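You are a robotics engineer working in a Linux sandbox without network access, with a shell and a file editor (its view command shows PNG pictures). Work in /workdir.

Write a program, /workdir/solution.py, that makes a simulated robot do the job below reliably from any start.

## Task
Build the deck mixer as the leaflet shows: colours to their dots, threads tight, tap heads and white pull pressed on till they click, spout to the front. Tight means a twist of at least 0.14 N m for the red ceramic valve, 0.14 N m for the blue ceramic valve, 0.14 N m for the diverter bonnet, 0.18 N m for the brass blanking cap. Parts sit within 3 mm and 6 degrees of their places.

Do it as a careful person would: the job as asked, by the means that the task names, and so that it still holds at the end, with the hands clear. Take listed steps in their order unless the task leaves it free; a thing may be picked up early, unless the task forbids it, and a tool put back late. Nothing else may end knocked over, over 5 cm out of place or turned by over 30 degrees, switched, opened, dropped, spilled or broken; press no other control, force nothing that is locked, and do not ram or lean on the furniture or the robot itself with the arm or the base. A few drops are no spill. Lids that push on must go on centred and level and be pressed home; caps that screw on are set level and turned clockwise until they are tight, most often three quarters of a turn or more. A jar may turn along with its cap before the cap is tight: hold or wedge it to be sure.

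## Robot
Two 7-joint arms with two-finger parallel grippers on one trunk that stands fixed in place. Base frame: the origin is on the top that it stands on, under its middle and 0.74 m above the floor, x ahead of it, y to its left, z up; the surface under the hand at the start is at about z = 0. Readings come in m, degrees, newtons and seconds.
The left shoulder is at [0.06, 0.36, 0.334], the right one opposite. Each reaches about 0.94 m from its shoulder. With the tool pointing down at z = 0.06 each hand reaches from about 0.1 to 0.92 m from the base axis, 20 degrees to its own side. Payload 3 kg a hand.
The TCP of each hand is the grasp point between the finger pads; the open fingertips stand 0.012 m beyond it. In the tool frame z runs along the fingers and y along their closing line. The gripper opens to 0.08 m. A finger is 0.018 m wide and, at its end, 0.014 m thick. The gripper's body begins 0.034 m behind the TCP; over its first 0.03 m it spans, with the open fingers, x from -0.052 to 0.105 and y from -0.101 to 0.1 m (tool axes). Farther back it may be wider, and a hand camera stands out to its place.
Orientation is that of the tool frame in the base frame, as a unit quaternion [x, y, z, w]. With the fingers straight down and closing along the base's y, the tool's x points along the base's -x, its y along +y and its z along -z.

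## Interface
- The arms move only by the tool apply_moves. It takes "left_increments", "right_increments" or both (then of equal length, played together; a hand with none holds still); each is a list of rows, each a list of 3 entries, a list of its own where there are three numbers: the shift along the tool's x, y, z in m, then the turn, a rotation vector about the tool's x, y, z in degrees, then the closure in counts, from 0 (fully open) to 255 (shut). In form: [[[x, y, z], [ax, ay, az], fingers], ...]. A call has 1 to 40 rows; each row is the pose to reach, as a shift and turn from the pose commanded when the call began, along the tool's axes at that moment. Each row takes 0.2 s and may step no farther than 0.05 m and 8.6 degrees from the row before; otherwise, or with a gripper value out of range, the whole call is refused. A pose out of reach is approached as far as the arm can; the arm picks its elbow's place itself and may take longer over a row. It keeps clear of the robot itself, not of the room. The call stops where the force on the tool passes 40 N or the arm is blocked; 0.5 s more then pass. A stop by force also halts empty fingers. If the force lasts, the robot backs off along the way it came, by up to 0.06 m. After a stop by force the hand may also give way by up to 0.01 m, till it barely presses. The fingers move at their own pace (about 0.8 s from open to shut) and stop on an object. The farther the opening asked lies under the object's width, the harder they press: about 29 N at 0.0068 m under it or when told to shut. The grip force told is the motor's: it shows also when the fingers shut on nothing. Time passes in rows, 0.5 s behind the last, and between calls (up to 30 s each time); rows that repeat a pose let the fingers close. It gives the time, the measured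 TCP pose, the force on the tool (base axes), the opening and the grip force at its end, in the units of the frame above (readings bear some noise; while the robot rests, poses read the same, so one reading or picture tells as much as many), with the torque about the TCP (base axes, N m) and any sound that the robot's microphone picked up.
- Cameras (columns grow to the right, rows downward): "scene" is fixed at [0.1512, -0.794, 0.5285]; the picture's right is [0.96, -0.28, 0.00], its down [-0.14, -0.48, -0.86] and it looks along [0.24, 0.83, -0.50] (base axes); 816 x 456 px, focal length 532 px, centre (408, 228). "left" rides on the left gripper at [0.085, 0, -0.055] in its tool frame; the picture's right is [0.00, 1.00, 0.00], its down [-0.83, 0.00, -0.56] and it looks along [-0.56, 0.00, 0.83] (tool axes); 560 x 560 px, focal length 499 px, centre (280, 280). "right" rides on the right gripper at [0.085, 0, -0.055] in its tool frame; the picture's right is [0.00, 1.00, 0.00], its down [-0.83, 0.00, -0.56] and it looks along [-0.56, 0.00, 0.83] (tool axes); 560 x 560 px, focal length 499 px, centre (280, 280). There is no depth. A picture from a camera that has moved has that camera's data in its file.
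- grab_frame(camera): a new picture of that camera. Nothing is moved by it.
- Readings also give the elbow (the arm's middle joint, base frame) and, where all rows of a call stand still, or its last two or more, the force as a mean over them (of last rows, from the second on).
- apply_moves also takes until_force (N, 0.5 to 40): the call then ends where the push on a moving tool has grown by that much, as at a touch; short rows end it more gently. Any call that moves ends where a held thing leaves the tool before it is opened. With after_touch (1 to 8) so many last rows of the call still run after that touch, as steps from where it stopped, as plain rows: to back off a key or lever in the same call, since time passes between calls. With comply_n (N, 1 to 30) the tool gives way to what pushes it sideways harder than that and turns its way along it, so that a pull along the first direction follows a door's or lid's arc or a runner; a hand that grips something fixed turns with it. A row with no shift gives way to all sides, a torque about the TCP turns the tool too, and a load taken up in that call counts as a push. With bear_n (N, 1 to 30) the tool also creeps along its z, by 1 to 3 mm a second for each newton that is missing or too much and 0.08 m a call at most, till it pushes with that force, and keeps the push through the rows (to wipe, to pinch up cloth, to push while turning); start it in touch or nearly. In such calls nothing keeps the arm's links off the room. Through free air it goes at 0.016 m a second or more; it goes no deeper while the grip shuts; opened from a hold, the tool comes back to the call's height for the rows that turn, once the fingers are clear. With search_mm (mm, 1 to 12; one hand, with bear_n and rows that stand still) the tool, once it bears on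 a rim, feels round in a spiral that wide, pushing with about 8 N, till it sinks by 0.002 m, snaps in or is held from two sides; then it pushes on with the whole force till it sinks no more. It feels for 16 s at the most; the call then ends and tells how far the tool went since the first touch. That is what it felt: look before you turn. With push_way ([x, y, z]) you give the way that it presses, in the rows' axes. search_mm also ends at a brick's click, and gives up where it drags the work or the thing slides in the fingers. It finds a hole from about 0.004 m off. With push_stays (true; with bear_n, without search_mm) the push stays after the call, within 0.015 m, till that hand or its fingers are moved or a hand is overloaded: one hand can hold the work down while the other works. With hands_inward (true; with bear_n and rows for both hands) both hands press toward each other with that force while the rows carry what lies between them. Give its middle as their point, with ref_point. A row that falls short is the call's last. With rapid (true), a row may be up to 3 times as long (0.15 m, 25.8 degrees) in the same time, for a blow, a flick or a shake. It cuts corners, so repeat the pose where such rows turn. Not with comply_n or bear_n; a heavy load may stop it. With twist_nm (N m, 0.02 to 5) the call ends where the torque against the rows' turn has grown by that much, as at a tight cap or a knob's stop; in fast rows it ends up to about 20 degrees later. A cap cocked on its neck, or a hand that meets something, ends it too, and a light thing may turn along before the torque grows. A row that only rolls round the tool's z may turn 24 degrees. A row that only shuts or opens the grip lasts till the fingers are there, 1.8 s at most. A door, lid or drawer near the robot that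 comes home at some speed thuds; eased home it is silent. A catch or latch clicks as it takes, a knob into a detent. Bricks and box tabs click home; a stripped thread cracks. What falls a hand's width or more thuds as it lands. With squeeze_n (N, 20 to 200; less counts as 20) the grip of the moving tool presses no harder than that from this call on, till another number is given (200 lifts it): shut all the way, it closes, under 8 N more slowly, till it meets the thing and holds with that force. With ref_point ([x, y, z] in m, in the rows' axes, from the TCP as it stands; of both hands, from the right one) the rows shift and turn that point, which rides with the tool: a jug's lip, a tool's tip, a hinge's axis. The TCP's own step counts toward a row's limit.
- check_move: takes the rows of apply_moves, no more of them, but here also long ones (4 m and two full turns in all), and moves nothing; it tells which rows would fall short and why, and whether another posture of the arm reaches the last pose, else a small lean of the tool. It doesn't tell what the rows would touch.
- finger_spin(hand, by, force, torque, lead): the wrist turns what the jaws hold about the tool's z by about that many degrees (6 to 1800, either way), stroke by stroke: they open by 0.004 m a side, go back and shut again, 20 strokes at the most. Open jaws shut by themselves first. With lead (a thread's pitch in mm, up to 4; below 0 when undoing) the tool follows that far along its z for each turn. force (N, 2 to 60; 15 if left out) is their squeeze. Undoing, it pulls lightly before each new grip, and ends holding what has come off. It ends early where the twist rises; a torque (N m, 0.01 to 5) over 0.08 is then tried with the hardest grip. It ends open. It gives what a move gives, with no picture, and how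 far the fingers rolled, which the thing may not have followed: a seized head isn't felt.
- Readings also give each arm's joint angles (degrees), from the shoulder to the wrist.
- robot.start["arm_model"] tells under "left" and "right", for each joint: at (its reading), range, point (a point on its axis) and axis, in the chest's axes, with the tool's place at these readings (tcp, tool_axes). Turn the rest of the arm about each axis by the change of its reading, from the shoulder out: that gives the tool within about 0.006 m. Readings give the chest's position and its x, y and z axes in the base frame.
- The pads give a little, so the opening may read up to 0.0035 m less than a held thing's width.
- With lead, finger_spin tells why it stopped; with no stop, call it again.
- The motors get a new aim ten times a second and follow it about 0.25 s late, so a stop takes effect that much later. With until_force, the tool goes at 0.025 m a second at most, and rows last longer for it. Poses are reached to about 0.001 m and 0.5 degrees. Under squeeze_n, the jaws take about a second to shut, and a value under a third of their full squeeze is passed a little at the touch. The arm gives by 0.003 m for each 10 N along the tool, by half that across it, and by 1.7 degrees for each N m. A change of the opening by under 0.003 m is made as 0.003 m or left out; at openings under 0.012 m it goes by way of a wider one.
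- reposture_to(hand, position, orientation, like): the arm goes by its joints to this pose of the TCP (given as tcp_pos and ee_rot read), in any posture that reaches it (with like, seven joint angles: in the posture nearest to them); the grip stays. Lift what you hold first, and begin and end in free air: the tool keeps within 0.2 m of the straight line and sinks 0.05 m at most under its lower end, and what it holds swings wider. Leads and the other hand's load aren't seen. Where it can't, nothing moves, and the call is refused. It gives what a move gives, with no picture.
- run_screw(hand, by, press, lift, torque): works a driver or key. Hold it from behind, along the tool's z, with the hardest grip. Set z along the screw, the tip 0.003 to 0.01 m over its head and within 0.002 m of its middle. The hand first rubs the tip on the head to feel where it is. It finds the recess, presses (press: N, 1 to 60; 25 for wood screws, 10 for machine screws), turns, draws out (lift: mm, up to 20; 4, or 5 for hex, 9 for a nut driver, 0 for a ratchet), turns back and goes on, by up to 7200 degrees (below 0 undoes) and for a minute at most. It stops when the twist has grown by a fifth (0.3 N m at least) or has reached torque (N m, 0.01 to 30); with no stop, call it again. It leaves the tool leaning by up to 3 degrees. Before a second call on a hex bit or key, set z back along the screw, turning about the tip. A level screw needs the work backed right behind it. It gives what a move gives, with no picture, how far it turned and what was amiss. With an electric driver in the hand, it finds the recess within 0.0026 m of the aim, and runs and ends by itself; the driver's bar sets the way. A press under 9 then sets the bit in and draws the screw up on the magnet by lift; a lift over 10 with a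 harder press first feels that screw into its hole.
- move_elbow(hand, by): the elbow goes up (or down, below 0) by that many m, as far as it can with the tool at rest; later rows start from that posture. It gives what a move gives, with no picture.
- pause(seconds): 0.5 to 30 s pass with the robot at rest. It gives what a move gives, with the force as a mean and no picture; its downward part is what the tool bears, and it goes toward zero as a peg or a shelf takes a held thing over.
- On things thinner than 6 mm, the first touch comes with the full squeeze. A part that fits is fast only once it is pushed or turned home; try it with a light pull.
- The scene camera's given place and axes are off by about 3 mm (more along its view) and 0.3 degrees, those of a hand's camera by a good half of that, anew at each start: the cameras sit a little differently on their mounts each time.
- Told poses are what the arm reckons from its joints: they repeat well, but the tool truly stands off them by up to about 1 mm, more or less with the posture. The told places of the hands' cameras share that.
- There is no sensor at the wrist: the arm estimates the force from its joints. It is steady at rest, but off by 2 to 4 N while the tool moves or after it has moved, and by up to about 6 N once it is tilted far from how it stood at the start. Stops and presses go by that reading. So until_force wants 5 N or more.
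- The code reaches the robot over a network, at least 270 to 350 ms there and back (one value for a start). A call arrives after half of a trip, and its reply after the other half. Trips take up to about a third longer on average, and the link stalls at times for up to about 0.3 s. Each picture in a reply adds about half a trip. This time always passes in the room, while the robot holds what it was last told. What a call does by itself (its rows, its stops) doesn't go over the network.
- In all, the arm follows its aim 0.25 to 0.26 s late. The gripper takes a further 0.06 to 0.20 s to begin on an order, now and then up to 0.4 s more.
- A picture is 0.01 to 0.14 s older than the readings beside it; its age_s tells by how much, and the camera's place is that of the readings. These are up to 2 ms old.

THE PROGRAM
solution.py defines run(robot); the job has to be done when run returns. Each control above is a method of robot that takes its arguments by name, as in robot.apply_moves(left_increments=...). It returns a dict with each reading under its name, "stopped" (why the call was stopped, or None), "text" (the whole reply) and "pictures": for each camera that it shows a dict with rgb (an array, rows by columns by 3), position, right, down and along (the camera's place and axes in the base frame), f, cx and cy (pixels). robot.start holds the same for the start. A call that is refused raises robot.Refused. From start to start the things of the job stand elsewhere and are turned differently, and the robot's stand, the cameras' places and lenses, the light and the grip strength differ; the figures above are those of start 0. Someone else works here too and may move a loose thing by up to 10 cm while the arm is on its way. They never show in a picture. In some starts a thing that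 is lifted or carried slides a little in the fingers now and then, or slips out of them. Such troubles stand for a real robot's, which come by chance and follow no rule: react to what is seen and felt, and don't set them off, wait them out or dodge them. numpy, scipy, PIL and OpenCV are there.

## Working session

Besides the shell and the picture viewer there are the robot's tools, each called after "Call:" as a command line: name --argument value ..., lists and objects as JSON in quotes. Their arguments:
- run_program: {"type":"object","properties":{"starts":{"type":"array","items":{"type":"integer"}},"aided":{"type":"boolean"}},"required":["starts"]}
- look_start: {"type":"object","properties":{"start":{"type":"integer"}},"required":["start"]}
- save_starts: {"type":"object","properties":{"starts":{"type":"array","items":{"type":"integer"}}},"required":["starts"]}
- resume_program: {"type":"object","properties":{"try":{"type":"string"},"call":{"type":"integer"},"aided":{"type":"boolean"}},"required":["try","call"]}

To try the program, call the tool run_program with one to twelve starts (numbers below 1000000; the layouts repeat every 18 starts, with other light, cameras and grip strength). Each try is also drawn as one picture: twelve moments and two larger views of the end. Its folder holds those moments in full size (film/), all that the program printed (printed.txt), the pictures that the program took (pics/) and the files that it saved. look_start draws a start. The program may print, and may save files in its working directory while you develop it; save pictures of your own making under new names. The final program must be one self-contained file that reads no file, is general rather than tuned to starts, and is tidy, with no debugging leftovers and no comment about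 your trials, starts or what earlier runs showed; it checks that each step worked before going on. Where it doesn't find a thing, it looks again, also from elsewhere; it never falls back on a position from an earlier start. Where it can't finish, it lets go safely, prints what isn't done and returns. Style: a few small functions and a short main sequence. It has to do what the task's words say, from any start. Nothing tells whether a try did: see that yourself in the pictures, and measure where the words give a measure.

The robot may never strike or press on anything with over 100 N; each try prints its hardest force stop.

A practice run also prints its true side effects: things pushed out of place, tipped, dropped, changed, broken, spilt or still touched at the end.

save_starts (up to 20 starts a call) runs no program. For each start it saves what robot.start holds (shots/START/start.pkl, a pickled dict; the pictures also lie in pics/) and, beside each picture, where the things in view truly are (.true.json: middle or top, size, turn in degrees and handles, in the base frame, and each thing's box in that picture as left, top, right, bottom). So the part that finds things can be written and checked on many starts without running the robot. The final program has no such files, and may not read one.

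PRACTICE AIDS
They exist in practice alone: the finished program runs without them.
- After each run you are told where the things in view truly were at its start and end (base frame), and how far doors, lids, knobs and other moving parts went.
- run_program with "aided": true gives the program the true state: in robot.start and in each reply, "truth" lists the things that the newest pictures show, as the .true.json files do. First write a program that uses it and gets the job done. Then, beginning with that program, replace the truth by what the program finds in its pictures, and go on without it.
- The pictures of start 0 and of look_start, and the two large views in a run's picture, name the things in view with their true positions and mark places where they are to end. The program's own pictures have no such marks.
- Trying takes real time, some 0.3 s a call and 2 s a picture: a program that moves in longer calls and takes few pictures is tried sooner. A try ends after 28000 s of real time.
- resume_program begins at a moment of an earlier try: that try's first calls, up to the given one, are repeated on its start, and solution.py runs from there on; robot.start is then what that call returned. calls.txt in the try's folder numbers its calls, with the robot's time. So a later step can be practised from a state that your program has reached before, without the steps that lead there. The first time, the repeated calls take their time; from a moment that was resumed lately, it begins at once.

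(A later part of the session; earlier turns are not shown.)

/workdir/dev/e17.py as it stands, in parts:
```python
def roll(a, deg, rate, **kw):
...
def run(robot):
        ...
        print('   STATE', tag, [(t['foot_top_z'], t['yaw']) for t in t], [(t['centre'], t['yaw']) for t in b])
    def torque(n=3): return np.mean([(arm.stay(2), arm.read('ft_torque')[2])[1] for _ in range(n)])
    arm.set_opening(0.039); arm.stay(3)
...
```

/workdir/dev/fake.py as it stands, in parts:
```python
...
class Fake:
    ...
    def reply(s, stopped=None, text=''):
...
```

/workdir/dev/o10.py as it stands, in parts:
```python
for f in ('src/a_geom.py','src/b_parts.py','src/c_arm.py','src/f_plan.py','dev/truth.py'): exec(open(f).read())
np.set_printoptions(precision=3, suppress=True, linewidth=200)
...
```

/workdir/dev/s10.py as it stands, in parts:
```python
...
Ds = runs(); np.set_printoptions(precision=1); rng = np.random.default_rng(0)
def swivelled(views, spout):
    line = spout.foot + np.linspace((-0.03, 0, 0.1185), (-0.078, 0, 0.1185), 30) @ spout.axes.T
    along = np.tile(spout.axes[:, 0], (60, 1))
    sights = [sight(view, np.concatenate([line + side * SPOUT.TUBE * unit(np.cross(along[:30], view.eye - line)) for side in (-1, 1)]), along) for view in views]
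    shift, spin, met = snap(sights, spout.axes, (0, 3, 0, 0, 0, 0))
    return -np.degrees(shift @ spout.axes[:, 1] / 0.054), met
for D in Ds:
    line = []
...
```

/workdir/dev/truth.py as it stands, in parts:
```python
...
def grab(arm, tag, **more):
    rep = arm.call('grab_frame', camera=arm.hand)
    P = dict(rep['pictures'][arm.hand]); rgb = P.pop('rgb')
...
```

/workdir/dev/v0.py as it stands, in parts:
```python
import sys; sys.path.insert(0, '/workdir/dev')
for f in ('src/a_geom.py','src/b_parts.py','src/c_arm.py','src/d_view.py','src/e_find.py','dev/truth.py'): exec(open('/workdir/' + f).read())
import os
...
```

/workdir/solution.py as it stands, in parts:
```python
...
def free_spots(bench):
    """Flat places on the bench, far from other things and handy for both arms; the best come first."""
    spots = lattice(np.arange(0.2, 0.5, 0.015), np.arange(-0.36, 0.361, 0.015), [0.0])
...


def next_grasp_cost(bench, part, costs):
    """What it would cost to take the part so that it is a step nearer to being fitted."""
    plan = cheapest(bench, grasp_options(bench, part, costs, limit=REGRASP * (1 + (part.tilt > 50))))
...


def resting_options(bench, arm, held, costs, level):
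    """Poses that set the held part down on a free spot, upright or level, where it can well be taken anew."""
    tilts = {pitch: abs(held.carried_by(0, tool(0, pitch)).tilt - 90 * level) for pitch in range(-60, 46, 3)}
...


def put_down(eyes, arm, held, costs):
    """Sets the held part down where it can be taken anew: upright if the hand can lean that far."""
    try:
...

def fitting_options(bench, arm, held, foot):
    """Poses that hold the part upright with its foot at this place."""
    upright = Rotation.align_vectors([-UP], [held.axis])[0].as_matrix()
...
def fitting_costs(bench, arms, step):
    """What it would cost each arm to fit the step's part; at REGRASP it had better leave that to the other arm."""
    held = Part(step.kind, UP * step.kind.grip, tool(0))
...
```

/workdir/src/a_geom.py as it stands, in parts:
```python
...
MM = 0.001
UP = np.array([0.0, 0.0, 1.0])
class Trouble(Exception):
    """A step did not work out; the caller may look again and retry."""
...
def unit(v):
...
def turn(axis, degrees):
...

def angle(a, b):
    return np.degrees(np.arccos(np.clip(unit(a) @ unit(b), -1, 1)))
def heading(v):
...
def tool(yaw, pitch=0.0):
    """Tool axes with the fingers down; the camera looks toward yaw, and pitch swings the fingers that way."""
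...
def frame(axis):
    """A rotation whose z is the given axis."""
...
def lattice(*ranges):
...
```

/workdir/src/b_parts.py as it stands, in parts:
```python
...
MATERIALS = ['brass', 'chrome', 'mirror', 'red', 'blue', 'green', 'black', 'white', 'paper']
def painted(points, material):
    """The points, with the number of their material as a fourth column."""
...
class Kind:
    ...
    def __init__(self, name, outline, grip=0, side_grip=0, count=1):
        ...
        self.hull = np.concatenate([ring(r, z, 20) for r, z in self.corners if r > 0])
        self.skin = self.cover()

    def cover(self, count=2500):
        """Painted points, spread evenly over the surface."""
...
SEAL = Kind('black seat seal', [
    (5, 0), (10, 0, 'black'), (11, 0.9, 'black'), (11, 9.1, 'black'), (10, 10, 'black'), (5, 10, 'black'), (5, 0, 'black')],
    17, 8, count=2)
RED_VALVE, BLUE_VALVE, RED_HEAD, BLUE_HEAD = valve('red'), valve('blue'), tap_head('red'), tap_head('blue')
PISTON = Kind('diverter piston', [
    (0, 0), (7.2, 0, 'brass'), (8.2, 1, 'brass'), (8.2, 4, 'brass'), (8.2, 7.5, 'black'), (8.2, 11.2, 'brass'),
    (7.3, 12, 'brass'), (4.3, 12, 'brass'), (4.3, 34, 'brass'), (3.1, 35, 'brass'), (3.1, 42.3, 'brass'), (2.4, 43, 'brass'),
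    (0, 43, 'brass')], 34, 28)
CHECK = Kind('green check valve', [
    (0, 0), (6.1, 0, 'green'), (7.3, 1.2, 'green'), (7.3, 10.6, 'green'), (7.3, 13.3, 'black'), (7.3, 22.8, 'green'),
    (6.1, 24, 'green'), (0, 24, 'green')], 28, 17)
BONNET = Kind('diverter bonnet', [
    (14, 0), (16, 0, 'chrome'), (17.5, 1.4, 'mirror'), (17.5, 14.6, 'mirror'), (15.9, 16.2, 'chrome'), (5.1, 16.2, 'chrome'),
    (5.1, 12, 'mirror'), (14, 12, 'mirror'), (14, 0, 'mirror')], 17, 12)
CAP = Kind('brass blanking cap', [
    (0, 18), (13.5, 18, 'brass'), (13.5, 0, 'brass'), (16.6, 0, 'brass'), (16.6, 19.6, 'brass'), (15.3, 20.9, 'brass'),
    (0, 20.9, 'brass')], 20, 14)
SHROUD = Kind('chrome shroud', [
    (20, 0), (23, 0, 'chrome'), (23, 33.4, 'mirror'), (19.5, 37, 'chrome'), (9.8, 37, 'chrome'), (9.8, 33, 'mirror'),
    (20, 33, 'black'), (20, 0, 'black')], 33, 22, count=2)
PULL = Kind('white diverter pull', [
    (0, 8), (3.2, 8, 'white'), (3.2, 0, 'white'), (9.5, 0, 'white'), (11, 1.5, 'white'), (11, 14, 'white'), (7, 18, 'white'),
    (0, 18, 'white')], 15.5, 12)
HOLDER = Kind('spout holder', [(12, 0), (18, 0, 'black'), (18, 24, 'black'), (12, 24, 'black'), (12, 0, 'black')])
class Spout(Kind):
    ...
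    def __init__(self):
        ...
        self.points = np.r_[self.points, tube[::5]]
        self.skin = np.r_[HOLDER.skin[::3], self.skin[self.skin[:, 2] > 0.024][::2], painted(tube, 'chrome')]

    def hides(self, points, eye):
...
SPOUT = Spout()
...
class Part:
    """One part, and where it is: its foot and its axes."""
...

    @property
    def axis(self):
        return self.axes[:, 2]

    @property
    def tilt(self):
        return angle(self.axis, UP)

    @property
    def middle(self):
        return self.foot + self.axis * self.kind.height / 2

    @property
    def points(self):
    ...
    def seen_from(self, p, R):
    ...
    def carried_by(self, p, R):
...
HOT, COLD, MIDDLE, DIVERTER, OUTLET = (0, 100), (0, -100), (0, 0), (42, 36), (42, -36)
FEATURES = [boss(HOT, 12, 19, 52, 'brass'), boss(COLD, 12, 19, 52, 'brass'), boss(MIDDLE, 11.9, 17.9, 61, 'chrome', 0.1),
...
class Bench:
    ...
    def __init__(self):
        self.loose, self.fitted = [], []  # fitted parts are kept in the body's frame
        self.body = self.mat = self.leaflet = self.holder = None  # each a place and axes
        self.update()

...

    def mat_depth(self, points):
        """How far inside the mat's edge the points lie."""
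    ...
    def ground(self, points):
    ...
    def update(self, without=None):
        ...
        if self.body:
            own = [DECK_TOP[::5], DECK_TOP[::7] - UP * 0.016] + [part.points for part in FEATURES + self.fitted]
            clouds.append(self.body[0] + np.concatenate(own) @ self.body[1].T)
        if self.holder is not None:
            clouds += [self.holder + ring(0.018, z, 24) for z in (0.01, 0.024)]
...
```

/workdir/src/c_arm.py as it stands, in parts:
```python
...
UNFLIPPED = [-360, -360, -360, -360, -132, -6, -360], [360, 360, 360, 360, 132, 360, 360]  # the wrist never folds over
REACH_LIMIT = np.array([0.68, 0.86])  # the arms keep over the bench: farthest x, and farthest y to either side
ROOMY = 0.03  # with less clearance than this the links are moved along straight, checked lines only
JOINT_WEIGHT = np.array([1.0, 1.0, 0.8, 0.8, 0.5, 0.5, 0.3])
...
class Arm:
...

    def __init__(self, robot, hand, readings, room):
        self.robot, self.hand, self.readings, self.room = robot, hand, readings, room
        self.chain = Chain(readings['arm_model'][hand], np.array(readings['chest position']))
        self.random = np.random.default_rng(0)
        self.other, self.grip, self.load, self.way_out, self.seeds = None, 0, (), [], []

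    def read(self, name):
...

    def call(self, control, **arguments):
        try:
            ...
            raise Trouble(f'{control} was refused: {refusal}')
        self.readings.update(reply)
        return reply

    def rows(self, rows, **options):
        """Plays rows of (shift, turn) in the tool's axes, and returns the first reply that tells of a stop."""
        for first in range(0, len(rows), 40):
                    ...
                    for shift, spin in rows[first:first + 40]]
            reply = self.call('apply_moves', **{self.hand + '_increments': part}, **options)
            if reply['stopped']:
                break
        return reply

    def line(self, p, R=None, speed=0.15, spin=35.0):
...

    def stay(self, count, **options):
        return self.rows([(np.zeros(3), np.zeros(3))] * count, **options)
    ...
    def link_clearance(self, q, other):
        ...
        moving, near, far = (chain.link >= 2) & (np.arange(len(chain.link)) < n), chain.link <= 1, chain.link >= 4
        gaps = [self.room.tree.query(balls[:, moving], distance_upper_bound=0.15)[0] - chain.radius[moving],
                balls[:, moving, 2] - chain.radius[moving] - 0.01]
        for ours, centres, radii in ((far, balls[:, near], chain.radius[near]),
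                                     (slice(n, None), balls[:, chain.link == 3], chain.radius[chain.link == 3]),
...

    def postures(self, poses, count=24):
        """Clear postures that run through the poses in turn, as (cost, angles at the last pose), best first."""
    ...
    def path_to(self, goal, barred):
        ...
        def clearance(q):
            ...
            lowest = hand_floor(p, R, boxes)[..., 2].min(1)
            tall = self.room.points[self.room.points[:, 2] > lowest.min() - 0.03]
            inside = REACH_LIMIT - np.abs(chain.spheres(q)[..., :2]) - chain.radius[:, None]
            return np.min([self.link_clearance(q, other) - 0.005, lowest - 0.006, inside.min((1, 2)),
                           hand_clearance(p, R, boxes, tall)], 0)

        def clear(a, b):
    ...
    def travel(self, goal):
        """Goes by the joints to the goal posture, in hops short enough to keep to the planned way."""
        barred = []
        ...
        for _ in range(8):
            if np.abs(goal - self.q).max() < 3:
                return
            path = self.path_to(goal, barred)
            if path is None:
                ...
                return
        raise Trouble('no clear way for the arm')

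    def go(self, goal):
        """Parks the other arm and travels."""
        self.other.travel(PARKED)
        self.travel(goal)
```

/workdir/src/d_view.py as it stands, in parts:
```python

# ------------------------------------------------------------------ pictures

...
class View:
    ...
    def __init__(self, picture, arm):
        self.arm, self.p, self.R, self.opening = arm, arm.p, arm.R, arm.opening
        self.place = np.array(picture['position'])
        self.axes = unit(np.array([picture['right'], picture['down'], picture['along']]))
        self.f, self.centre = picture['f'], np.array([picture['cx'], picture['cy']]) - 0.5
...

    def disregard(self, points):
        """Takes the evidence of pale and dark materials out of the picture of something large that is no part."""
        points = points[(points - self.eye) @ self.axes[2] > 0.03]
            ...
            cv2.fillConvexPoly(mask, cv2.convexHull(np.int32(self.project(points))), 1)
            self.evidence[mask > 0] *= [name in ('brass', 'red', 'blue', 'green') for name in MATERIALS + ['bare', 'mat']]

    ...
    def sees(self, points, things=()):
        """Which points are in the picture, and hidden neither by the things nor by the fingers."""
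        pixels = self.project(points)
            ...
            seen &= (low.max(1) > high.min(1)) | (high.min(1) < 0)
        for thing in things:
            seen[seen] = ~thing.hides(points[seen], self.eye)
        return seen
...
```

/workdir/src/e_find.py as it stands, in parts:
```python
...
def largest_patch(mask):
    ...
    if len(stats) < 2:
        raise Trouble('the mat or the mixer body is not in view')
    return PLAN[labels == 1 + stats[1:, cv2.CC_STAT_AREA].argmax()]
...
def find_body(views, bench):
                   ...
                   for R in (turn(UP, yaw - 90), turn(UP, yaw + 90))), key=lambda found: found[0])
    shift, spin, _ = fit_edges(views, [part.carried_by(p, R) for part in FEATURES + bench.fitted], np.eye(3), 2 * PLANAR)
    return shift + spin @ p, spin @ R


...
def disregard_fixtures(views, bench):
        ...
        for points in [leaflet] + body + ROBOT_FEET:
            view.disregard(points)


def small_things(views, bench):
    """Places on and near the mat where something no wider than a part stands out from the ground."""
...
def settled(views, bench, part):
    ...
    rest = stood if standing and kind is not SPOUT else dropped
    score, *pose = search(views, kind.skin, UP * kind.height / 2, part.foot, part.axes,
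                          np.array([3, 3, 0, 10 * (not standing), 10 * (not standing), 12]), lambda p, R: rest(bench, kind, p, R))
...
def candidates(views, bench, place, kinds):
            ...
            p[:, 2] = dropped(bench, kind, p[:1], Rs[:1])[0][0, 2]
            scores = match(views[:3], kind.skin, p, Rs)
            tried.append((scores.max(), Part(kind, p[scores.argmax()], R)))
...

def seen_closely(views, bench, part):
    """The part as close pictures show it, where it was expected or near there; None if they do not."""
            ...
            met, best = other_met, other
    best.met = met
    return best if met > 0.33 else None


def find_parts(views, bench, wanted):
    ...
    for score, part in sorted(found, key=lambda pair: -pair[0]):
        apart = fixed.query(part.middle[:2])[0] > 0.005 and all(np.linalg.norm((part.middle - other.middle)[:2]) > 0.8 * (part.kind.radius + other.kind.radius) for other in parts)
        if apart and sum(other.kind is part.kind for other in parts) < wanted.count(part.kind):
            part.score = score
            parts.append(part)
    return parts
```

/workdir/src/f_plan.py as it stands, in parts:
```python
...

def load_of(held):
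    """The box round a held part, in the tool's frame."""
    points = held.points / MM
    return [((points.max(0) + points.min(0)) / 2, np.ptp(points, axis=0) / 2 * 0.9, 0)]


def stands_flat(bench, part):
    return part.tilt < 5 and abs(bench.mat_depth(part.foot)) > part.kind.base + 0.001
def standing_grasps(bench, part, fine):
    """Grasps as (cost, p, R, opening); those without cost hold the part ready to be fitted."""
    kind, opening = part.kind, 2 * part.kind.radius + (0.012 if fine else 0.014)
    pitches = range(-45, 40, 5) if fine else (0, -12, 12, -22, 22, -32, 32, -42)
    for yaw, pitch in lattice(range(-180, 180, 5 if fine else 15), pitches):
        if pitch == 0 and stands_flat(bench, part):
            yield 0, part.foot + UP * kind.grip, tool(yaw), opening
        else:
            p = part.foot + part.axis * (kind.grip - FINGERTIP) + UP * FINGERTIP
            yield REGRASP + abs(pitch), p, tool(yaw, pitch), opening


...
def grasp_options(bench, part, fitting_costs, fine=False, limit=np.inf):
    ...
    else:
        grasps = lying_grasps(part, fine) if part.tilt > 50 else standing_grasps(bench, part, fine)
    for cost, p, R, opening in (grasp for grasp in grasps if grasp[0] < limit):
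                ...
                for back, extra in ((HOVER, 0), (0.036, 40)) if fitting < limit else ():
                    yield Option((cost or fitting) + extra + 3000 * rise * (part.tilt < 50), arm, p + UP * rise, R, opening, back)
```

```bash
cd /workdir; mkdir -p dev/old; cp -r src dev/old/src_025; python3 - <<'EOF'
def sub(path, pairs):
    s = open(path).read()
    for a, b in pairs:
        assert s.count(a) == 1, (path, a, s.count(a))
        s = s.replace(a, b)
    open(path, 'w').write(s)

sub('src/b_parts.py', [
("        self.skin = self.cover()\n", "        self.skin = self.stored = self.cover()  # `stored` is how it looks on the bench\n"),
("        self.skin = np.r_[HOLDER.skin[::3], self.skin[self.skin[:, 2] > 0.024][::2], painted(tube, 'chrome')]\n",
 "        self.skin = np.r_[self.skin[self.skin[:, 2] > 0.024][::2], painted(tube, 'chrome')]\n        self.stored = np.r_[HOLDER.skin[::3], self.skin]\n"),
("""        self.body = self.mat = self.leaflet = self.holder = None  # each a place and axes
""", """        self.body = self.mat = self.leaflet = None  # each a place and axes
        self.holder, self.arms, self.sweeps = None, [], 0
"""),
("""    def mat_depth(self, points):""", """    @property
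    def assembly(self):
        \"\"\"The body's features and the fitted parts, in the base frame.\"\"\"
        return [part.carried_by(*self.body) for part in FEATURES + self.fitted]

    @property
    def limits(self):
        \"\"\"How far ahead and to either side the arms may go; the bench ends a little behind the leaflet.\"\"\"
        return np.array([self.leaflet[0][0] + 0.15 if self.leaflet else 0.68, 0.86])

    def mat_depth(self, points):"""),
("""            own = [DECK_TOP[::5], DECK_TOP[::7] - UP * 0.016] + [part.points for part in FEATURES + self.fitted]
            clouds.append(self.body[0] + np.concatenate(own) @ self.body[1].T)
""", """            clouds.append(self.body[0] + np.r_[DECK_TOP[::5], DECK_TOP[::7] - UP * 0.016] @ self.body[1].T)
            clouds += [part.points for part in self.assembly]
"""),
])

sub('src/c_arm.py', [
("REACH_LIMIT = np.array([0.68, 0.86])  # the arms keep over the bench: farthest x, and farthest y to either side\n", ""),
("""    def __init__(self, robot, hand, readings, room):
        self.robot, self.hand, self.readings, self.room = robot, hand, readings, room
""", """    def __init__(self, robot, hand, readings, bench):
        self.robot, self.hand, self.readings, self.bench = robot, hand, readings, bench
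"""),
("""        self.other, self.grip, self.load, self.way_out, self.seeds = None, 0, (), [], []
""", """        self.grip, self.way_out, self.seeds, self.heard = 0, [], [], ''
        self.held = None  # the part in the fingers, in the tool's frame
        self.camera_shift, self.mat_tone = np.zeros(3), None
"""),
("""    def call(self, control, **arguments):""", """    @property
    def other(self):
        return next(arm for arm in self.bench.arms if arm is not self)

    @property
    def load(self):
        \"\"\"The box round the held part, in the tool's frame.\"\"\"
        if not self.held:
            return ()
        points = self.held.points / MM
        return [((points.max(0) + points.min(0)) / 2, np.ptp(points, axis=0) / 2 * 0.9, 0)]

    def call(self, control, **arguments):"""),
("""        self.readings.update(reply)
""", """        self.readings.update(reply)
        self.heard += ''.join(line for line in reply['text'].splitlines() if line.startswith('heard'))
"""),
('''        """Plays rows of (shift, turn) in the tool's axes, and returns the first reply that tells of a stop."""''',
 '''        """Plays rows of (shift, turn) in the tool's axes. Tells whether they ended at a touch or twist that was asked for."""'''),
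("""            reply = self.call('apply_moves', **{self.hand + '_increments': part}, **options)
            if reply['stopped']:
                break
        return reply
""", """            stop = self.call('apply_moves', **{self.hand + '_increments': part}, **options)['stopped']
            if stop and ('asked' in stop or 'search_mm' in options):
                return True
            if stop:
                raise Trouble(stop)
        return False
"""),
("""    def stay(self, count, **options):""", """    def roll(self, degrees, rate, **options):
        return self.rows([(np.zeros(3), UP * a) for a in np.linspace(0, degrees, int(degrees / rate) + 2)[1:]], **options)

    def stay(self, count, **options):"""),
("""        gaps = [self.room.tree.query(balls[:, moving], distance_upper_bound=0.15)[0] - chain.radius[moving],
                balls[:, moving, 2] - chain.radius[moving] - 0.01]
""", """        gaps = [self.bench.tree.query(balls[:, moving], distance_upper_bound=0.15)[0] - chain.radius[moving],
                balls[:, moving, 2] - chain.radius[moving] - 0.01,
                (self.bench.limits - np.abs(balls[..., :2])).min(2) - chain.radius + 0.01]
"""),
("""            tall = self.room.points[self.room.points[:, 2] > lowest.min() - 0.03]
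            inside = REACH_LIMIT - np.abs(chain.spheres(q)[..., :2]) - chain.radius[:, None]
            return np.min([self.link_clearance(q, other) - 0.005, lowest - 0.006, inside.min((1, 2)),
                           hand_clearance(p, R, boxes, tall)], 0)
""", """            tall = self.bench.points[self.bench.points[:, 2] > lowest.min() - 0.03]
            return np.min([self.link_clearance(q, other) - 0.005, lowest - 0.006, hand_clearance(p, R, boxes, tall)], 0)
"""),
("""    def postures(self, poses, count=24):""", """    def can_shift(self, shift):
        \"\"\"Whether the tool can go straight by this shift, clear of everything.\"\"\"
        q, boxes = self.q, hand_boxes(self.opening, self.load)
        for p in self.p + np.linspace(0.25, 1, 4)[:, None] * shift:
            q, good = self.chain.solve(p, self.R, q)
            gaps = [self.link_clearance(q, self.other.q), hand_clearance(p, self.R, boxes, self.bench.points),
                    hand_floor(p, self.R, boxes)[0, :, 2] - MAT_TOP]
            if not good[0] or np.concatenate(gaps).min() < 0.005:
                return False
        return True

    def postures(self, poses, count=24):"""),
('''        """Goes by the joints to the goal posture, in hops short enough to keep to the planned way."""''',
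 '''        """Goes by the joints to the goal posture, in hops short enough to keep to the planned way. False if there is none."""'''),
("""            if np.abs(goal - self.q).max() < 3:
                return
""", """            if np.abs(goal - self.q).max() < 3:
                return True
"""),
("""            else:
                return
        raise Trouble('no clear way for the arm')
""", """            else:
                return True
        return False
"""),
("""        self.other.travel(PARKED)
        self.travel(goal)""", """        return self.other.travel(PARKED) and self.travel(goal)"""),
])

sub('src/d_view.py', [
("""        self.place = np.array(picture['position'])
""", """        self.held = [arm.held.carried_by(arm.p, arm.R)] if arm.held else []
        self.place = np.array(picture['position'])
"""),
('''    def disregard(self, points):
        """Takes the evidence of pale and dark materials out of the picture of something large that is no part."""''',
 '''    def disregard(self, points, keep=('brass', 'red', 'blue', 'green')):
        """Takes the evidence, but for that of some materials, out of the picture of something that is no loose part."""'''),
("[name in ('brass', 'red', 'blue', 'green') for name in MATERIALS + ['bare', 'mat']]", "[name in keep for name in MATERIALS + ['bare', 'mat']]"),
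("hidden neither by the things nor by the fingers.", "hidden neither by the things nor by the fingers and what they hold."),
("        for thing in things:\n", "        for thing in [*things, *self.held]:\n"),
])

sub('src/e_find.py', [
("""    shift, spin, _ = fit_edges(views, [part.carried_by(p, R) for part in FEATURES + bench.fitted], np.eye(3), 2 * PLANAR)
    return shift + spin @ p, spin @ R
""", """    shift, spin, met = fit_edges(views, [part.carried_by(p, R) for part in FEATURES + bench.fitted], np.eye(3), 2 * PLANAR)
    if met < 0.3:
        raise Trouble('the mixer body is not in view')
    return shift + spin @ p, spin @ R
"""),
("""            view.disregard(points)
""", """            view.disregard(points)
        for part in bench.assembly:
            view.disregard(part.points, keep=())
"""),
("search(views, kind.skin, UP * kind.height / 2", "search(views, kind.stored, UP * kind.height / 2"),
("match(views[:3], kind.skin, p, Rs)", "match(views[:3], kind.stored, p, Rs)"),
("""def seen_closely(""", """def swivelled(views, spout):
    \"\"\"The spout, turned about its foot to where the pictures show its arch.\"\"\"
    arch = SPOUT.skin[SPOUT.skin[:, 0] < -0.02]
    return Part(SPOUT, *search(views, arch, np.zeros(3), spout.foot, spout.axes, np.array([0, 0, 0, 0, 0, 5]))[1:])


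def seen_closely("""),
("""    best.met = met
    return best if met > 0.33 else None
""", """    if met > 0.33:
        return swivelled(views, best) if part.kind is SPOUT else best
"""),
("""        apart = fixed.query(part.middle[:2])[0] > 0.005 and all(np.linalg.norm((part.middle - other.middle)[:2]) > 0.8 * (part.kind.radius + other.kind.radius) for other in parts)
        if apart and sum(other.kind is part.kind for other in parts) < wanted.count(part.kind):
            part.score = score
            parts.append(part)
""", """        apart = fixed.query(part.middle[:2])[0] > 0.005 and all(
            np.linalg.norm((part.middle - other.middle)[:2]) > 0.8 * (part.kind.radius + other.kind.radius) for other in parts)
        if apart and sum(other.kind is part.kind for other in parts) < wanted.count(part.kind):
            parts.append(part)
"""),
])
open('src/e_find.py', 'a').write('''

def relocate_body(views, bench, others=()):
    """Corrects the body's place by close pictures, which takes up the error of the arm's present posture too."""
    bench.body = bench.body[0] * [1, 1, 0], bench.body[1]
    shift, spin, met = fit_edges(views, bench.assembly, np.eye(3), (2, 2, 0.7, 0, 0, 0.5),
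                                 [part.carried_by(*bench.body) for part in others])
    if met > 0.38:
        bench.body = shift + spin @ bench.body[0], spin @ bench.body[1]
    return met > 0.38


def in_fingers(view, held):
    """Where the picture shows the held part in the tool's frame; it may have slid or swung. None if it is not there."""
    view.held, fits = [], []
    for slide, swing in lattice((0, 0.004), (0, 1)):
        part = held.carried_by(view.p - UP * slide, view.R)
        *motion, met = fit_edges([view], [part], view.R, (1.5, 0.7, 3, swing, 3 * swing, 0))
        fits.append((met - 0.04 * swing, part.carried_by(*motion)))
    met, part = max(fits, key=lambda pair: pair[0])
    view.held = [part]
    return part.seen_from(view.p, view.R) if met > 0.3 else None


def colour_share(views, part, others):
    """How much of the part's visible skin has the right colour in the pictures."""
    skin, hits = part.skin[::5], []
    for view in views:
        seen = skin[view.sees(skin[:, :3], others + [part])]
        hits += list(view.evidence[(*view.cells(seen[:, :3]), seen[:, 3].astype(int))] > 0.5)
    return np.sum(hits) / max(len(hits), 20)


def on_site(views, bench, step):
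    """The step's part as the pictures show it on its site, in the body's frame; None if they do not."""
    axes, fits = SPOUT.LEAN if step.kind is SPOUT else np.eye(3), []
    if not relocate_body(views, bench, [Part(step.kind, np.r_[step.site, step.rest] * MM, axes)]):
        return None
    for height in {step.seat, *(step.rest + rise for rise in (0, 5, 10, 16))}:
        part = Part(step.kind, np.r_[step.site, height] * MM, axes).carried_by(*bench.body)
        *motion, met = fit_edges(views, [part], np.eye(3), (0.6, 0.6, 2, 1.5, 1.5, 0), bench.assembly)
        part = part.carried_by(*motion)
        if part.foot[2] > (step.seat - 3) * MM:
            fits.append((met + colour_share(views, part, bench.assembly), met, part))
    fits = [(met, part) for sureness, met, part in fits if sureness > 1.25]
    if fits:
        part = max(fits, key=lambda pair: pair[0])[1]
        return (swivelled(views, part) if step.kind is SPOUT else part).seen_from(*bench.body)
''')

sub('src/f_plan.py', [
('''def load_of(held):
    """The box round a held part, in the tool's frame."""
    points = held.points / MM
    return [((points.max(0) + points.min(0)) / 2, np.ptp(points, axis=0) / 2 * 0.9, 0)]


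''', ''),
("""    kind, opening = part.kind, 2 * part.kind.radius + (0.012 if fine else 0.014)
""", """    kind, opening, inverted = part.kind, 2 * part.kind.radius + (0.012 if fine else 0.014), part.tilt > 90
    foot, axis = (part.foot + part.axis * kind.height, -part.axis) if inverted else (part.foot, part.axis)
"""),
("""        if pitch == 0 and stands_flat(bench, part):
            yield 0, part.foot + UP * kind.grip, tool(yaw), opening
        else:
            p = part.foot + part.axis * (kind.grip - FINGERTIP) + UP * FINGERTIP
            yield REGRASP + abs(pitch), p, tool(yaw, pitch), opening
""", """        R, p = tool(yaw, pitch), foot + axis * (kind.grip - FINGERTIP) + UP * FINGERTIP
        tipping = 1000 * abs(R[:, 1] @ axis)  # jaws that close across a lean can flip the part
        if pitch == 0 and stands_flat(bench, part):
            yield 0, p, R, opening
        elif not inverted:
            yield REGRASP + angle(R[:, 2], -axis) + tipping, p, R, opening
        elif abs(pitch) > 20:  # so that it can be laid on its side
            yield 3 * REGRASP - 3 * abs(pitch) + tipping, p, R, opening
"""),
("lying_grasps(part, fine) if part.tilt > 50 else", "lying_grasps(part, fine) if part.lies else"),
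("3000 * rise * (part.tilt < 50)", "3000 * rise * (not part.lies)"),
])
sub('src/b_parts.py', [("""    @property
    def middle(self):""", """    @property
    def lies(self):
        return 50 < self.tilt < 130

    @property
    def middle(self):""")])
EOF
cat > src/g_work.py <<'EOF'


# ------------------------------------------------------------------ looking

VANTAGES = [(0.34, 0.0), (0.3, -0.07), (0.33, 0.06)]  # where the cameras sweep over the bench: x, and a shift in y


def look(arm):
    return View(arm.call('grab_frame', camera=arm.hand)['pictures'][arm.hand], arm)


def examine(arm, find, thorough=False):
    """What `find` makes of the hand's picture; if it finds nothing, or to be thorough, with pictures from either side."""
    p, R, views = arm.p, arm.R, [look(arm)]
    found = None if thorough else find(views)
    if found:
        return found
    for shift in (-0.05 * R[:, 1], 0.05 * R[:, 1]):
        if arm.can_shift(shift):
            arm.move(p + shift, R, speed=0.1, settle=2)
            views.append(look(arm))
            arm.move(p, R, speed=0.1, settle=2)
    return find(views)


def sweep(bench):
    """Pictures of the whole bench from above, each time from other places. They also calibrate the cameras."""
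    (x, shift), views = VANTAGES[bench.sweeps % len(VANTAGES)], []
    bench.sweeps += 1
    for arm, ys in zip(bench.arms, ((0.45, 0.31, 0.17, 0.03), (-0.11, -0.25, -0.39, -0.53))):
        poses = [(np.array([x, y + shift, 0.42]) - tool(0, pitch) @ CAMERA_PLACE, tool(0, pitch))
                 for pitch, way in ((-22, 1), (-50, -1)) for y in ys[::way]]
        if not any(arm.go(posture) for _, posture in arm.postures(poses[::-1])[:2]):
            raise Trouble('no clear way to look at the bench')
        arm.set_opening(0.08)
        arm.stay(3)
        for pose in poses:
            arm.move(*pose, settle=2)
            views.append(look(arm))
        arm.camera_shift = arm.camera_shift + np.median([camera_error(view) for view in views[-len(poses):]], 0)
        arm.mat_tone = mat_tone(views[-len(poses):])
    return views


def survey(bench):
    """Finds the mat, the body, the leaflet and the parts that are still to be fitted; looks again if any is missing."""
    wanted = [step.kind for step in STEPS[len(bench.fitted):]]
    for _ in range(2):
        views = sweep(bench)
        bench.mat = find_mat(views)
        bench.body = find_body(views, bench)
        bench.leaflet = find_leaflet(views, bench)
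        bench.loose = find_parts(views, bench, wanted)
        bench.holder = next((part.foot for part in bench.loose if part.kind is SPOUT), bench.holder)
        bench.update()
        if len(bench.loose) == len(wanted):
            break


def check_grip(arm, view):
    """Makes sure that the fingers still hold their part, and notes where it lies in them."""
    held = arm.held if arm.held.kind is SPOUT else in_fingers(view, arm.held)
    if not held or arm.opening < 0.003:
        raise Trouble(f'the {arm.held.kind.name} is not in the fingers as it should be')
    arm.held = held


def check_body(arm, others=(), thorough=False):
    if not examine(arm, lambda views: relocate_body(views, arm.bench, others), thorough):
        raise Trouble('the mixer body is not where it was')


# ------------------------------------------------------------------ handling parts

SQUEEZE = 30
SHY = 0.005  # planned poses stop this far over a surface; the rest of the way is felt


def reach(bench, options, taking=None):
    """Brings an arm to the hover pose of the best option that it truly reaches, and returns that option; or None."""
    options = list(options)
    for _ in range(4):
        bench.update(without=taking)
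        plan = cheapest(bench, options)
        bench.update()
        if plan is None:
            break
        option, arm = plan.option, plan.option.arm
        if arm.go(plan.posture) and arm.reaches(plan.way + [(option.p, option.R)]):
            if not arm.held:
                arm.set_opening(option.opening)
            arm.move(*plan.way[-1], speed=0.1, settle=3)
            arm.way_out = plan.way[::-1]
            return option
        options = [o for o in options if o.arm is not arm or np.trace(o.R.T @ option.R) < 2.85]


def must(option, what):
    if option is None:
        raise Trouble(f'no arm has a clear way to {what}')
    return option


def close_in(arm, p, R, back=HOVER):
    """Goes from the hover pose along the fingers to this pose, slowly at the end. Returns by how much it fell short."""
    arm.way_out[0] = (p - R[:, 2] * back, R)
    arm.move(p - R[:, 2] * 0.034, R, speed=0.06)
    arm.move(p, R, speed=0.025, settle=1, until_force=10)
    return np.linalg.norm(arm.p - p)


def back_off(arm):
    arm.move(*arm.way_out[0], speed=0.08, settle=2)


def let_go(arm, slack=0.008):
    arm.held = None
    arm.set_opening(arm.opening + slack)
    arm.stay(3)


def squared(held):
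    """The part as the flat pads leave it: centred between them, and along them or across them."""
    axis = unit(held.axis * ([0, 1, 0] if abs(held.axis[1]) > 0.7 else [1, 0, 1]))
    return Part(held.kind, held.middle * [1, 0, 1] - axis * held.kind.height / 2, swing(held.axis, axis) @ held.axes)


def take(bench, part, costs):
    """Picks a loose part up and returns the arm; or None, if a close look shows that it needs another grasp."""
    kind = part.kind
    option = must(reach(bench, grasp_options(bench, part, costs), part)
                  or reach(bench, grasp_options(bench, part, costs, fine=True), part), 'the ' + kind.name)
    arm, tricky = option.arm, part.tilt > 1 or angle(option.R[:, 2], -UP) > 15
    seen = examine(arm, lambda views: seen_closely(views, bench, part), tricky)
    if not seen:
        raise Trouble(f'the {kind.name} is not where it was')
    bench.loose[bench.loose.index(part)] = seen
    pointer = 0 if kind is SPOUT else 2
    spin = turn(UP, (heading(seen.axes[:, pointer]) - heading(part.axes[:, pointer])) * (part.lies or kind is SPOUT))
    p, R = seen.middle + spin @ (option.p - part.middle), spin @ option.R
    bench.update(without=seen)
    gap = hand_clearance(p, R, hand_boxes(option.opening), near(bench, p))[0]
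    if np.linalg.norm(p - option.p) > 0.012 or angle(seen.axis, part.axis) > 15 or gap < 0.001:
        return None
    if close_in(arm, p, R, option.back) > 0.003:
        raise Trouble(f'the fingers met something on their way to the {kind.name}')
    arm.shut(SQUEEZE)
    arm.held = squared(seen.seen_from(arm.p, arm.R))
    bench.loose.remove(seen)
    back_off(arm)
    check_grip(arm, look(arm))
    return arm


def free_spots(bench):
    """Flat places on the bench, far from other things and handy for both arms; the best come first."""
    spots = lattice(np.arange(0.2, 0.5, 0.015), np.arange(-0.36, 0.361, 0.015), [0.0])
    room = np.minimum(cKDTree(bench.points[:, :2]).query(spots[:, :2])[0], np.abs(bench.mat_depth(spots)) + 0.02)
    spots[:, 2] = bench.ground(spots)
    chosen = []
    for i in np.argsort(0.05 * np.linalg.norm(spots - [0.36, 0, 0], axis=1) - np.minimum(room, 0.075)):
        if room[i] > 0.038 and all(np.linalg.norm(spots[i] - other) > 0.06 for other in chosen):
            chosen.append(spots[i])
    return chosen[:10]


def next_grasp_cost(bench, part, costs):
    """What it would cost to take the part so that it is a step nearer to being fitted."""
    plan = cheapest(bench, grasp_options(bench, part, costs, limit=REGRASP * (1 + part.lies)))
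    return plan.cost if plan else 4 * REGRASP


def resting_options(arm, costs, level):
    """Poses that set the held part down on a free spot, upright or level, where it can well be taken anew."""
    bench, held, opening, ahead = arm.bench, arm.held, arm.opening + 0.012, {}
    tilts = {pitch: abs(held.carried_by(0, tool(0, pitch)).tilt - 90 * level) for pitch in range(-60, 46, 3)}
    pitches = [pitch for pitch, tilt in tilts.items() if tilt < (25 if level else 20)]
    for spot in free_spots(bench):
        for yaw, pitch in lattice(range(-180, 180, 30), pitches):
            R = tool(yaw, pitch)
            part = held.carried_by(0, R)
            p = spot - (part.middle if level else part.foot) * [1, 1, 0] - UP * part.points[:, 2].min()
            if min(headroom(bench, p, R, opening) - np.array([0.001, 0.004])) > 0:
                key = (*spot, yaw * level)
                if key not in ahead:
                    axis = unit(part.axis * [1, 1, 0]) if level else UP
                    foot = spot + level * (UP * held.kind.radius - axis * held.kind.height / 2)
                    ahead[key] = next_grasp_cost(bench, Part(held.kind, foot, frame(axis)), costs)
                yield Option(8 * tilts[pitch] + ahead[key], arm, p + UP * SHY, R, opening, HOVER, arm.load)


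def put_down(arm, costs):
    """Sets the held part down where it can be taken anew: upright if the hand can lean that far."""
    bench = arm.bench
    bench.update()
    option = must(reach(bench, resting_options(arm, costs, False)) or reach(bench, resting_options(arm, costs, True)),
                  'a free spot')
    arm.move(option.p + UP * 0.008, option.R, speed=0.05)
    arm.move(option.p - UP * 0.008, option.R, speed=0.008, until_force=6)
    part = arm.held.carried_by(arm.p, arm.R)
    axis = unit(part.axis * [1, 1, 0]) if part.lies else UP
    part = Part(part.kind, part.middle - axis * part.kind.height / 2, frame(axis))
    part.foot[2] += bench.ground(part.middle) - part.points[:, 2].min()
    bench.loose.append(part)
    let_go(arm, 0.012)
    back_off(arm)


# ------------------------------------------------------------------ fitting parts

def fitting_options(arm, held, foot):
    """Poses that hold the part upright with its foot at this place."""
    upright, yaws = swing(held.axis, -UP), range(-180, 180, 15)
    if held.kind is SPOUT:
        yaws = [heading(arm.bench.body[1][:, 0]) - heading(tool(0) @ upright @ held.axes[:, 0])]
    for yaw in yaws:
        R = tool(yaw) @ upright
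        yield Option(abs(yaw) / 10, arm, foot - R @ held.foot + UP * SHY, R, held.kind.width + 0.008)


def release_point(bench, step, held):
    """Where the held part's foot is let go: on its rest, or as near to that as the fingers can follow."""
    return bench.on_body(step.site, max(step.rest, step.rim + 1 + (FINGERTIP - held.foot[2]) / MM))


def site_options(arm, step):
    """Poses at the step's site, as if the arm brought the part there."""
    held = Part(step.kind, UP * step.kind.grip, tool(180 * (step.kind is SPOUT)))
    return list(fitting_options(arm, held, release_point(arm.bench, step, held)))


def fitting_costs(bench, step):
    """What it would cost each arm to fit the step's part; at REGRASP it had better leave that to the other arm."""
    plans = [cheapest(bench, site_options(arm, step)) for arm in bench.arms]
    costs = [plan.cost if plan else 1000 for plan in plans]
    return {arm: min(REGRASP, 1 + 2.5 * (cost - min(costs))) for arm, cost in zip(bench.arms, costs)}


def fetch(bench, step):
    """Has an arm hold the step's part ready to be fitted; it is put down and taken anew as often as that needs."""
    bench.update()
    costs = fitting_costs(bench, step)
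    for _ in range(7):
        parts = [part for part in bench.loose if part.kind is step.kind]
        if not parts:
            raise Trouble(f'no {step.kind.name} is to be seen')
        arm = take(bench, min(parts, key=lambda part: np.linalg.norm(part.foot - bench.on_body(step.site))), costs)
        if arm and (step.kind is SPOUT or angle(arm.held.axis, -UP) < 6 and costs[arm] < REGRASP):
            return arm
        if arm:
            put_down(arm, costs)
    raise Trouble(f'the {step.kind.name} cannot be got upright into the fingers')


def insert(arm, step):
    """Lowers the held part into its place; where it catches on an edge, the hand feels for the way in or aims anew."""
    bench = arm.bench
    option = must(reach(bench, fitting_options(arm, arm.held, release_point(bench, step, arm.held))), 'the mixer body')
    for _ in range(3):
        check_grip(arm, look(arm))
        check_body(arm, thorough=step.kind is SPOUT)
        foot = release_point(bench, step, arm.held)
        option = max(fitting_options(arm, arm.held, foot), key=lambda o: np.trace(o.R.T @ option.R))
        p, R, travel = option.p - UP * SHY, option.R, bench.on_body(step.site, step.top)[2] - foot[2]
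        arm.way_out[0] = (option.p + UP * HOVER, R)
        arm.move(*arm.way_out[0])
        arm.move(p + UP * (travel + 0.005), R, speed=0.04, settle=2, until_force=12)
        arm.move(p - UP * 0.001, R, speed=0.008, until_force=8)
        if arm.p[2] - p[2] > 0.0025:
            arm.stay(5, bear_n=8, search_mm=3)
        if arm.p[2] - p[2] < (0.008 if step.kind is SPOUT else 0.0025):
            return
        back_off(arm)
    raise Trouble(f'the {step.kind.name} does not go in')


def inspect(arm, step, height):
    """Books the step's part as the hovering hand sees it: fitted, if it is down at this height, or else loose again."""
    bench = arm.bench
    part = examine(arm, lambda views: on_site(views, bench, step), step.kind is SPOUT)
    if part:
        square = part.tilt < 8 and (step.kind is not SPOUT or abs(heading(part.axes[:, 0])) < 4.5)
        if square and part.foot[2] < (height + 3) * MM or step.kind is SEAL:
            bench.fitted.append(Part(step.kind, np.r_[np.array(step.site) * MM, part.foot[2]], np.eye(3)))
        else:
            bench.loose.append(part.carried_by(*bench.body))
    return part


def place(bench, step):
    """Puts the step's part in its place, and sees that it sits there."""
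    count = len(bench.fitted)
    for _ in range(3):
        arm = fetch(bench, step)
        insert(arm, step)
        let_go(arm)
        back_off(arm)
        if not inspect(arm, step, step.rest):
            raise Trouble(f'the {step.kind.name} is not to be seen in its place')
        if len(bench.fitted) > count:
            return
    raise Trouble(f'the {step.kind.name} does not settle in its place')


def twist_borne(arm, opening):
    """Leans on the thread by a few degrees and lets go. Returns the twist that it bore."""
    def twists(degrees):
        for _ in range(5):
            arm.roll(degrees, 1)
            yield arm.read('ft_torque')[2]

    loaded = np.mean(list(twists(1.5)))
    arm.set_opening(opening)
    arm.stay(3)
    return loaded - np.mean(list(twists(0)))


def screw(bench, step):
    """Turns the part clockwise, stroke by stroke, till it has twice borne more than the twist that makes it tight."""
    opening, height = 2 * step.kind.radius + 0.008, step.seat + min(step.kind.grip / MM, 20)  # a valve by its hexagon
    option = must(reach(bench, [
        Option(abs(yaw - stroke / 2) / 10 + 120 - stroke, arm, bench.on_body(step.site, height + 3), tool(yaw), opening,
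               sweep=stroke + 8) for stroke in (120, 60) for yaw in range(-180, 180, 6) for arm in bench.arms]), 'the thread')
    arm, R, stroke, rolled, proofs = option.arm, option.R, option.sweep - 8, 0, 0
    check_body(arm)
    p = bench.on_body(step.site, height)
    if close_in(arm, p, R) > 0.004:
        raise Trouble(f'the fingers met something on their way to the {step.kind.name}')
    for _ in range(45):
        arm.shut(24)
        idle = arm.read('ft_torque')[2]
        stiff = arm.roll(stroke - rolled, 8, twist_nm=0.3) or arm.read('ft_torque')[2] - idle > 0.16
        rolled = (heading(R[:, 0]) - heading(arm.R[:, 0]) + 4) % 60 - 4  # going back by sixths keeps the jaws on flats
        proofs += stiff and twist_borne(arm, opening) > step.twist + 0.04
        arm.set_opening(opening)
        arm.stay(2)
        arm.move(p, R @ turn(UP, rolled), spin=40)
        if proofs == 2:
            return arm
    raise Trouble(f'the {step.kind.name} does not get tight')


def press(bench, step):
    """Presses the part home with the fingertips, harder and harder till it clicks; a seal lightly, with one finger."""
    opening, aside, forces = (0.04, 0.026, [8]) if step.kind is SEAL else (0, 0, [12, 18, 24, 30])
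    top = max(step.rim, step.rest + step.kind.height / MM) + FINGERTIP / MM
    option = must(reach(bench, [
        Option(abs(yaw) / 10, arm, bench.on_body(step.site, top + 6) - tool(yaw)[:, 1] * aside, tool(yaw), opening)
        for yaw in range(-180, 180, 15) for arm in bench.arms]), 'the ' + step.kind.name)
    arm, R = option.arm, option.R
    check_body(arm)
    p = bench.on_body(step.site, top) - R[:, 1] * aside
    close_in(arm, p + UP * 0.004, R)
    arm.move(p - UP * 0.005, R, speed=0.008, until_force=7)
    for force in forces:
        if 'snap' not in arm.heard + arm.other.heard:
            arm.stay(8, bear_n=force)
    return arm


def drive_home(bench, step):
    """Screws or presses the part down onto its seat where it needs that, and sees that it got there."""
    if step.rest == step.seat and bench.fitted[-1].foot[2] < (step.seat + 3) * MM:
        return
    arm = screw(bench, step) if step.twist else press(bench, step)
    back_off(arm)
    bench.fitted.pop()
    part = inspect(arm, step, step.rest)
    if not part or part.foot[2] > (step.seat + 3) * MM or part.tilt > 8:
        raise Trouble(f'the {step.kind.name} is not down on its seat')


# ------------------------------------------------------------------ the job

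# Heights in mm: `top` is where the part's foot may first meet something, `rim` what stops the fingers,
# `rest` where the part comes to rest when let go, and `seat` where it has to end. `twist` makes a thread tight.
Step = namedtuple('Step', 'kind site top rim rest seat twist', defaults=(0,))
STEPS = [Step(SEAL, HOT, 52, 52, 36, 36), Step(SEAL, COLD, 52, 52, 36, 36),
         Step(RED_VALVE, HOT, 52, 52, 51, 46, 0.14), Step(BLUE_VALVE, COLD, 52, 52, 51, 46, 0.14),
         Step(PISTON, DIVERTER, 54, 54, 36, 36), Step(CHECK, OUTLET, 53, 53, 36, 36),
         Step(BONNET, DIVERTER, 79, 0, 48, 44, 0.14), Step(CAP, OUTLET, 60, 0, 47.5, 43, 0.18),
         Step(SHROUD, HOT, 91, 0, 36, 36), Step(SHROUD, COLD, 91, 0, 36, 36),
         Step(RED_HEAD, HOT, 91, 0, 83, 78), Step(BLUE_HEAD, COLD, 91, 0, 83, 78), Step(PULL, DIVERTER, 79, 0, 72, 71),
         Step(SPOUT, MIDDLE, 61, 0, 36, 36)]


def free_hands(bench):
    """Backs the hands out of what they were at, and puts down whatever they still hold."""
    for arm in bench.arms:
        if not arm.held or arm.opening < 0.003:
            let_go(arm)
        if arm.way_out:
            back_off(arm)
        if arm.held:
            put_down(arm, dict.fromkeys(bench.arms, 1))


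def take_stock(bench, step):
    """After a mishap: sees whether the step's part is on its site, and if not, surveys the bench anew."""
    option = bench.leaflet and reach(bench, [option for arm in bench.arms for option in site_options(arm, step)])
    if not (option and inspect(option.arm, step, step.rest)):
        survey(bench)


def carry_out(bench, number, step):
    """Does one step of the leaflet, with fresh tries after mishaps. Tells whether it is done."""
    for arm in bench.arms:
        arm.heard = ''
    for attempt in range(6):
        try:
            if attempt:
                free_hands(bench)
                del bench.fitted[number:]
            if attempt or not number:
                take_stock(bench, step)
            if len(bench.fitted) == number:
                place(bench, step)
            drive_home(bench, step)
            return True
        except Trouble as trouble:
            print(f'{step.kind.name}: {trouble}')
    return False


def stand_back(bench):
    """Frees the hands and parks the arms, as far as that can be done safely."""
    for action in [lambda: free_hands(bench)] + [lambda arm=arm: arm.travel(PARKED) for arm in bench.arms]:
        try:
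            action()
        except Trouble as trouble:
            print(f'standing back: {trouble}')


def run(robot):
    bench, readings = Bench(), dict(robot.start)
    bench.arms = [Arm(robot, hand, readings, bench) for hand in ('left', 'right')]
    for arm in bench.arms:  # up over the leaflet, and back from it
        high = arm.p * [1, 1, 0] + UP * 0.36
        arm.way_out = [(high, arm.R), (np.minimum(high, [0.46, 1, 1]), arm.R)]
    for number, step in enumerate(STEPS):
        if not carry_out(bench, number, step):
            print('Not done:', ', '.join(step.kind.name for step in STEPS[number:]))
            break
    else:
        print('The mixer is built.')
    stand_back(bench)
EOF
python3 - <<'EOF'
s = open('/workdir/src/a_geom.py').read()
s = s.replace('''def angle(a, b):''', '''def swing(a, b):
    """The least rotation that takes direction a to direction b."""
    return turn(np.cross(a, b), angle(a, b))


def angle(a, b):''')
open('/workdir/src/a_geom.py', 'w').write(s)
EOF
```

```text
(no output)
```

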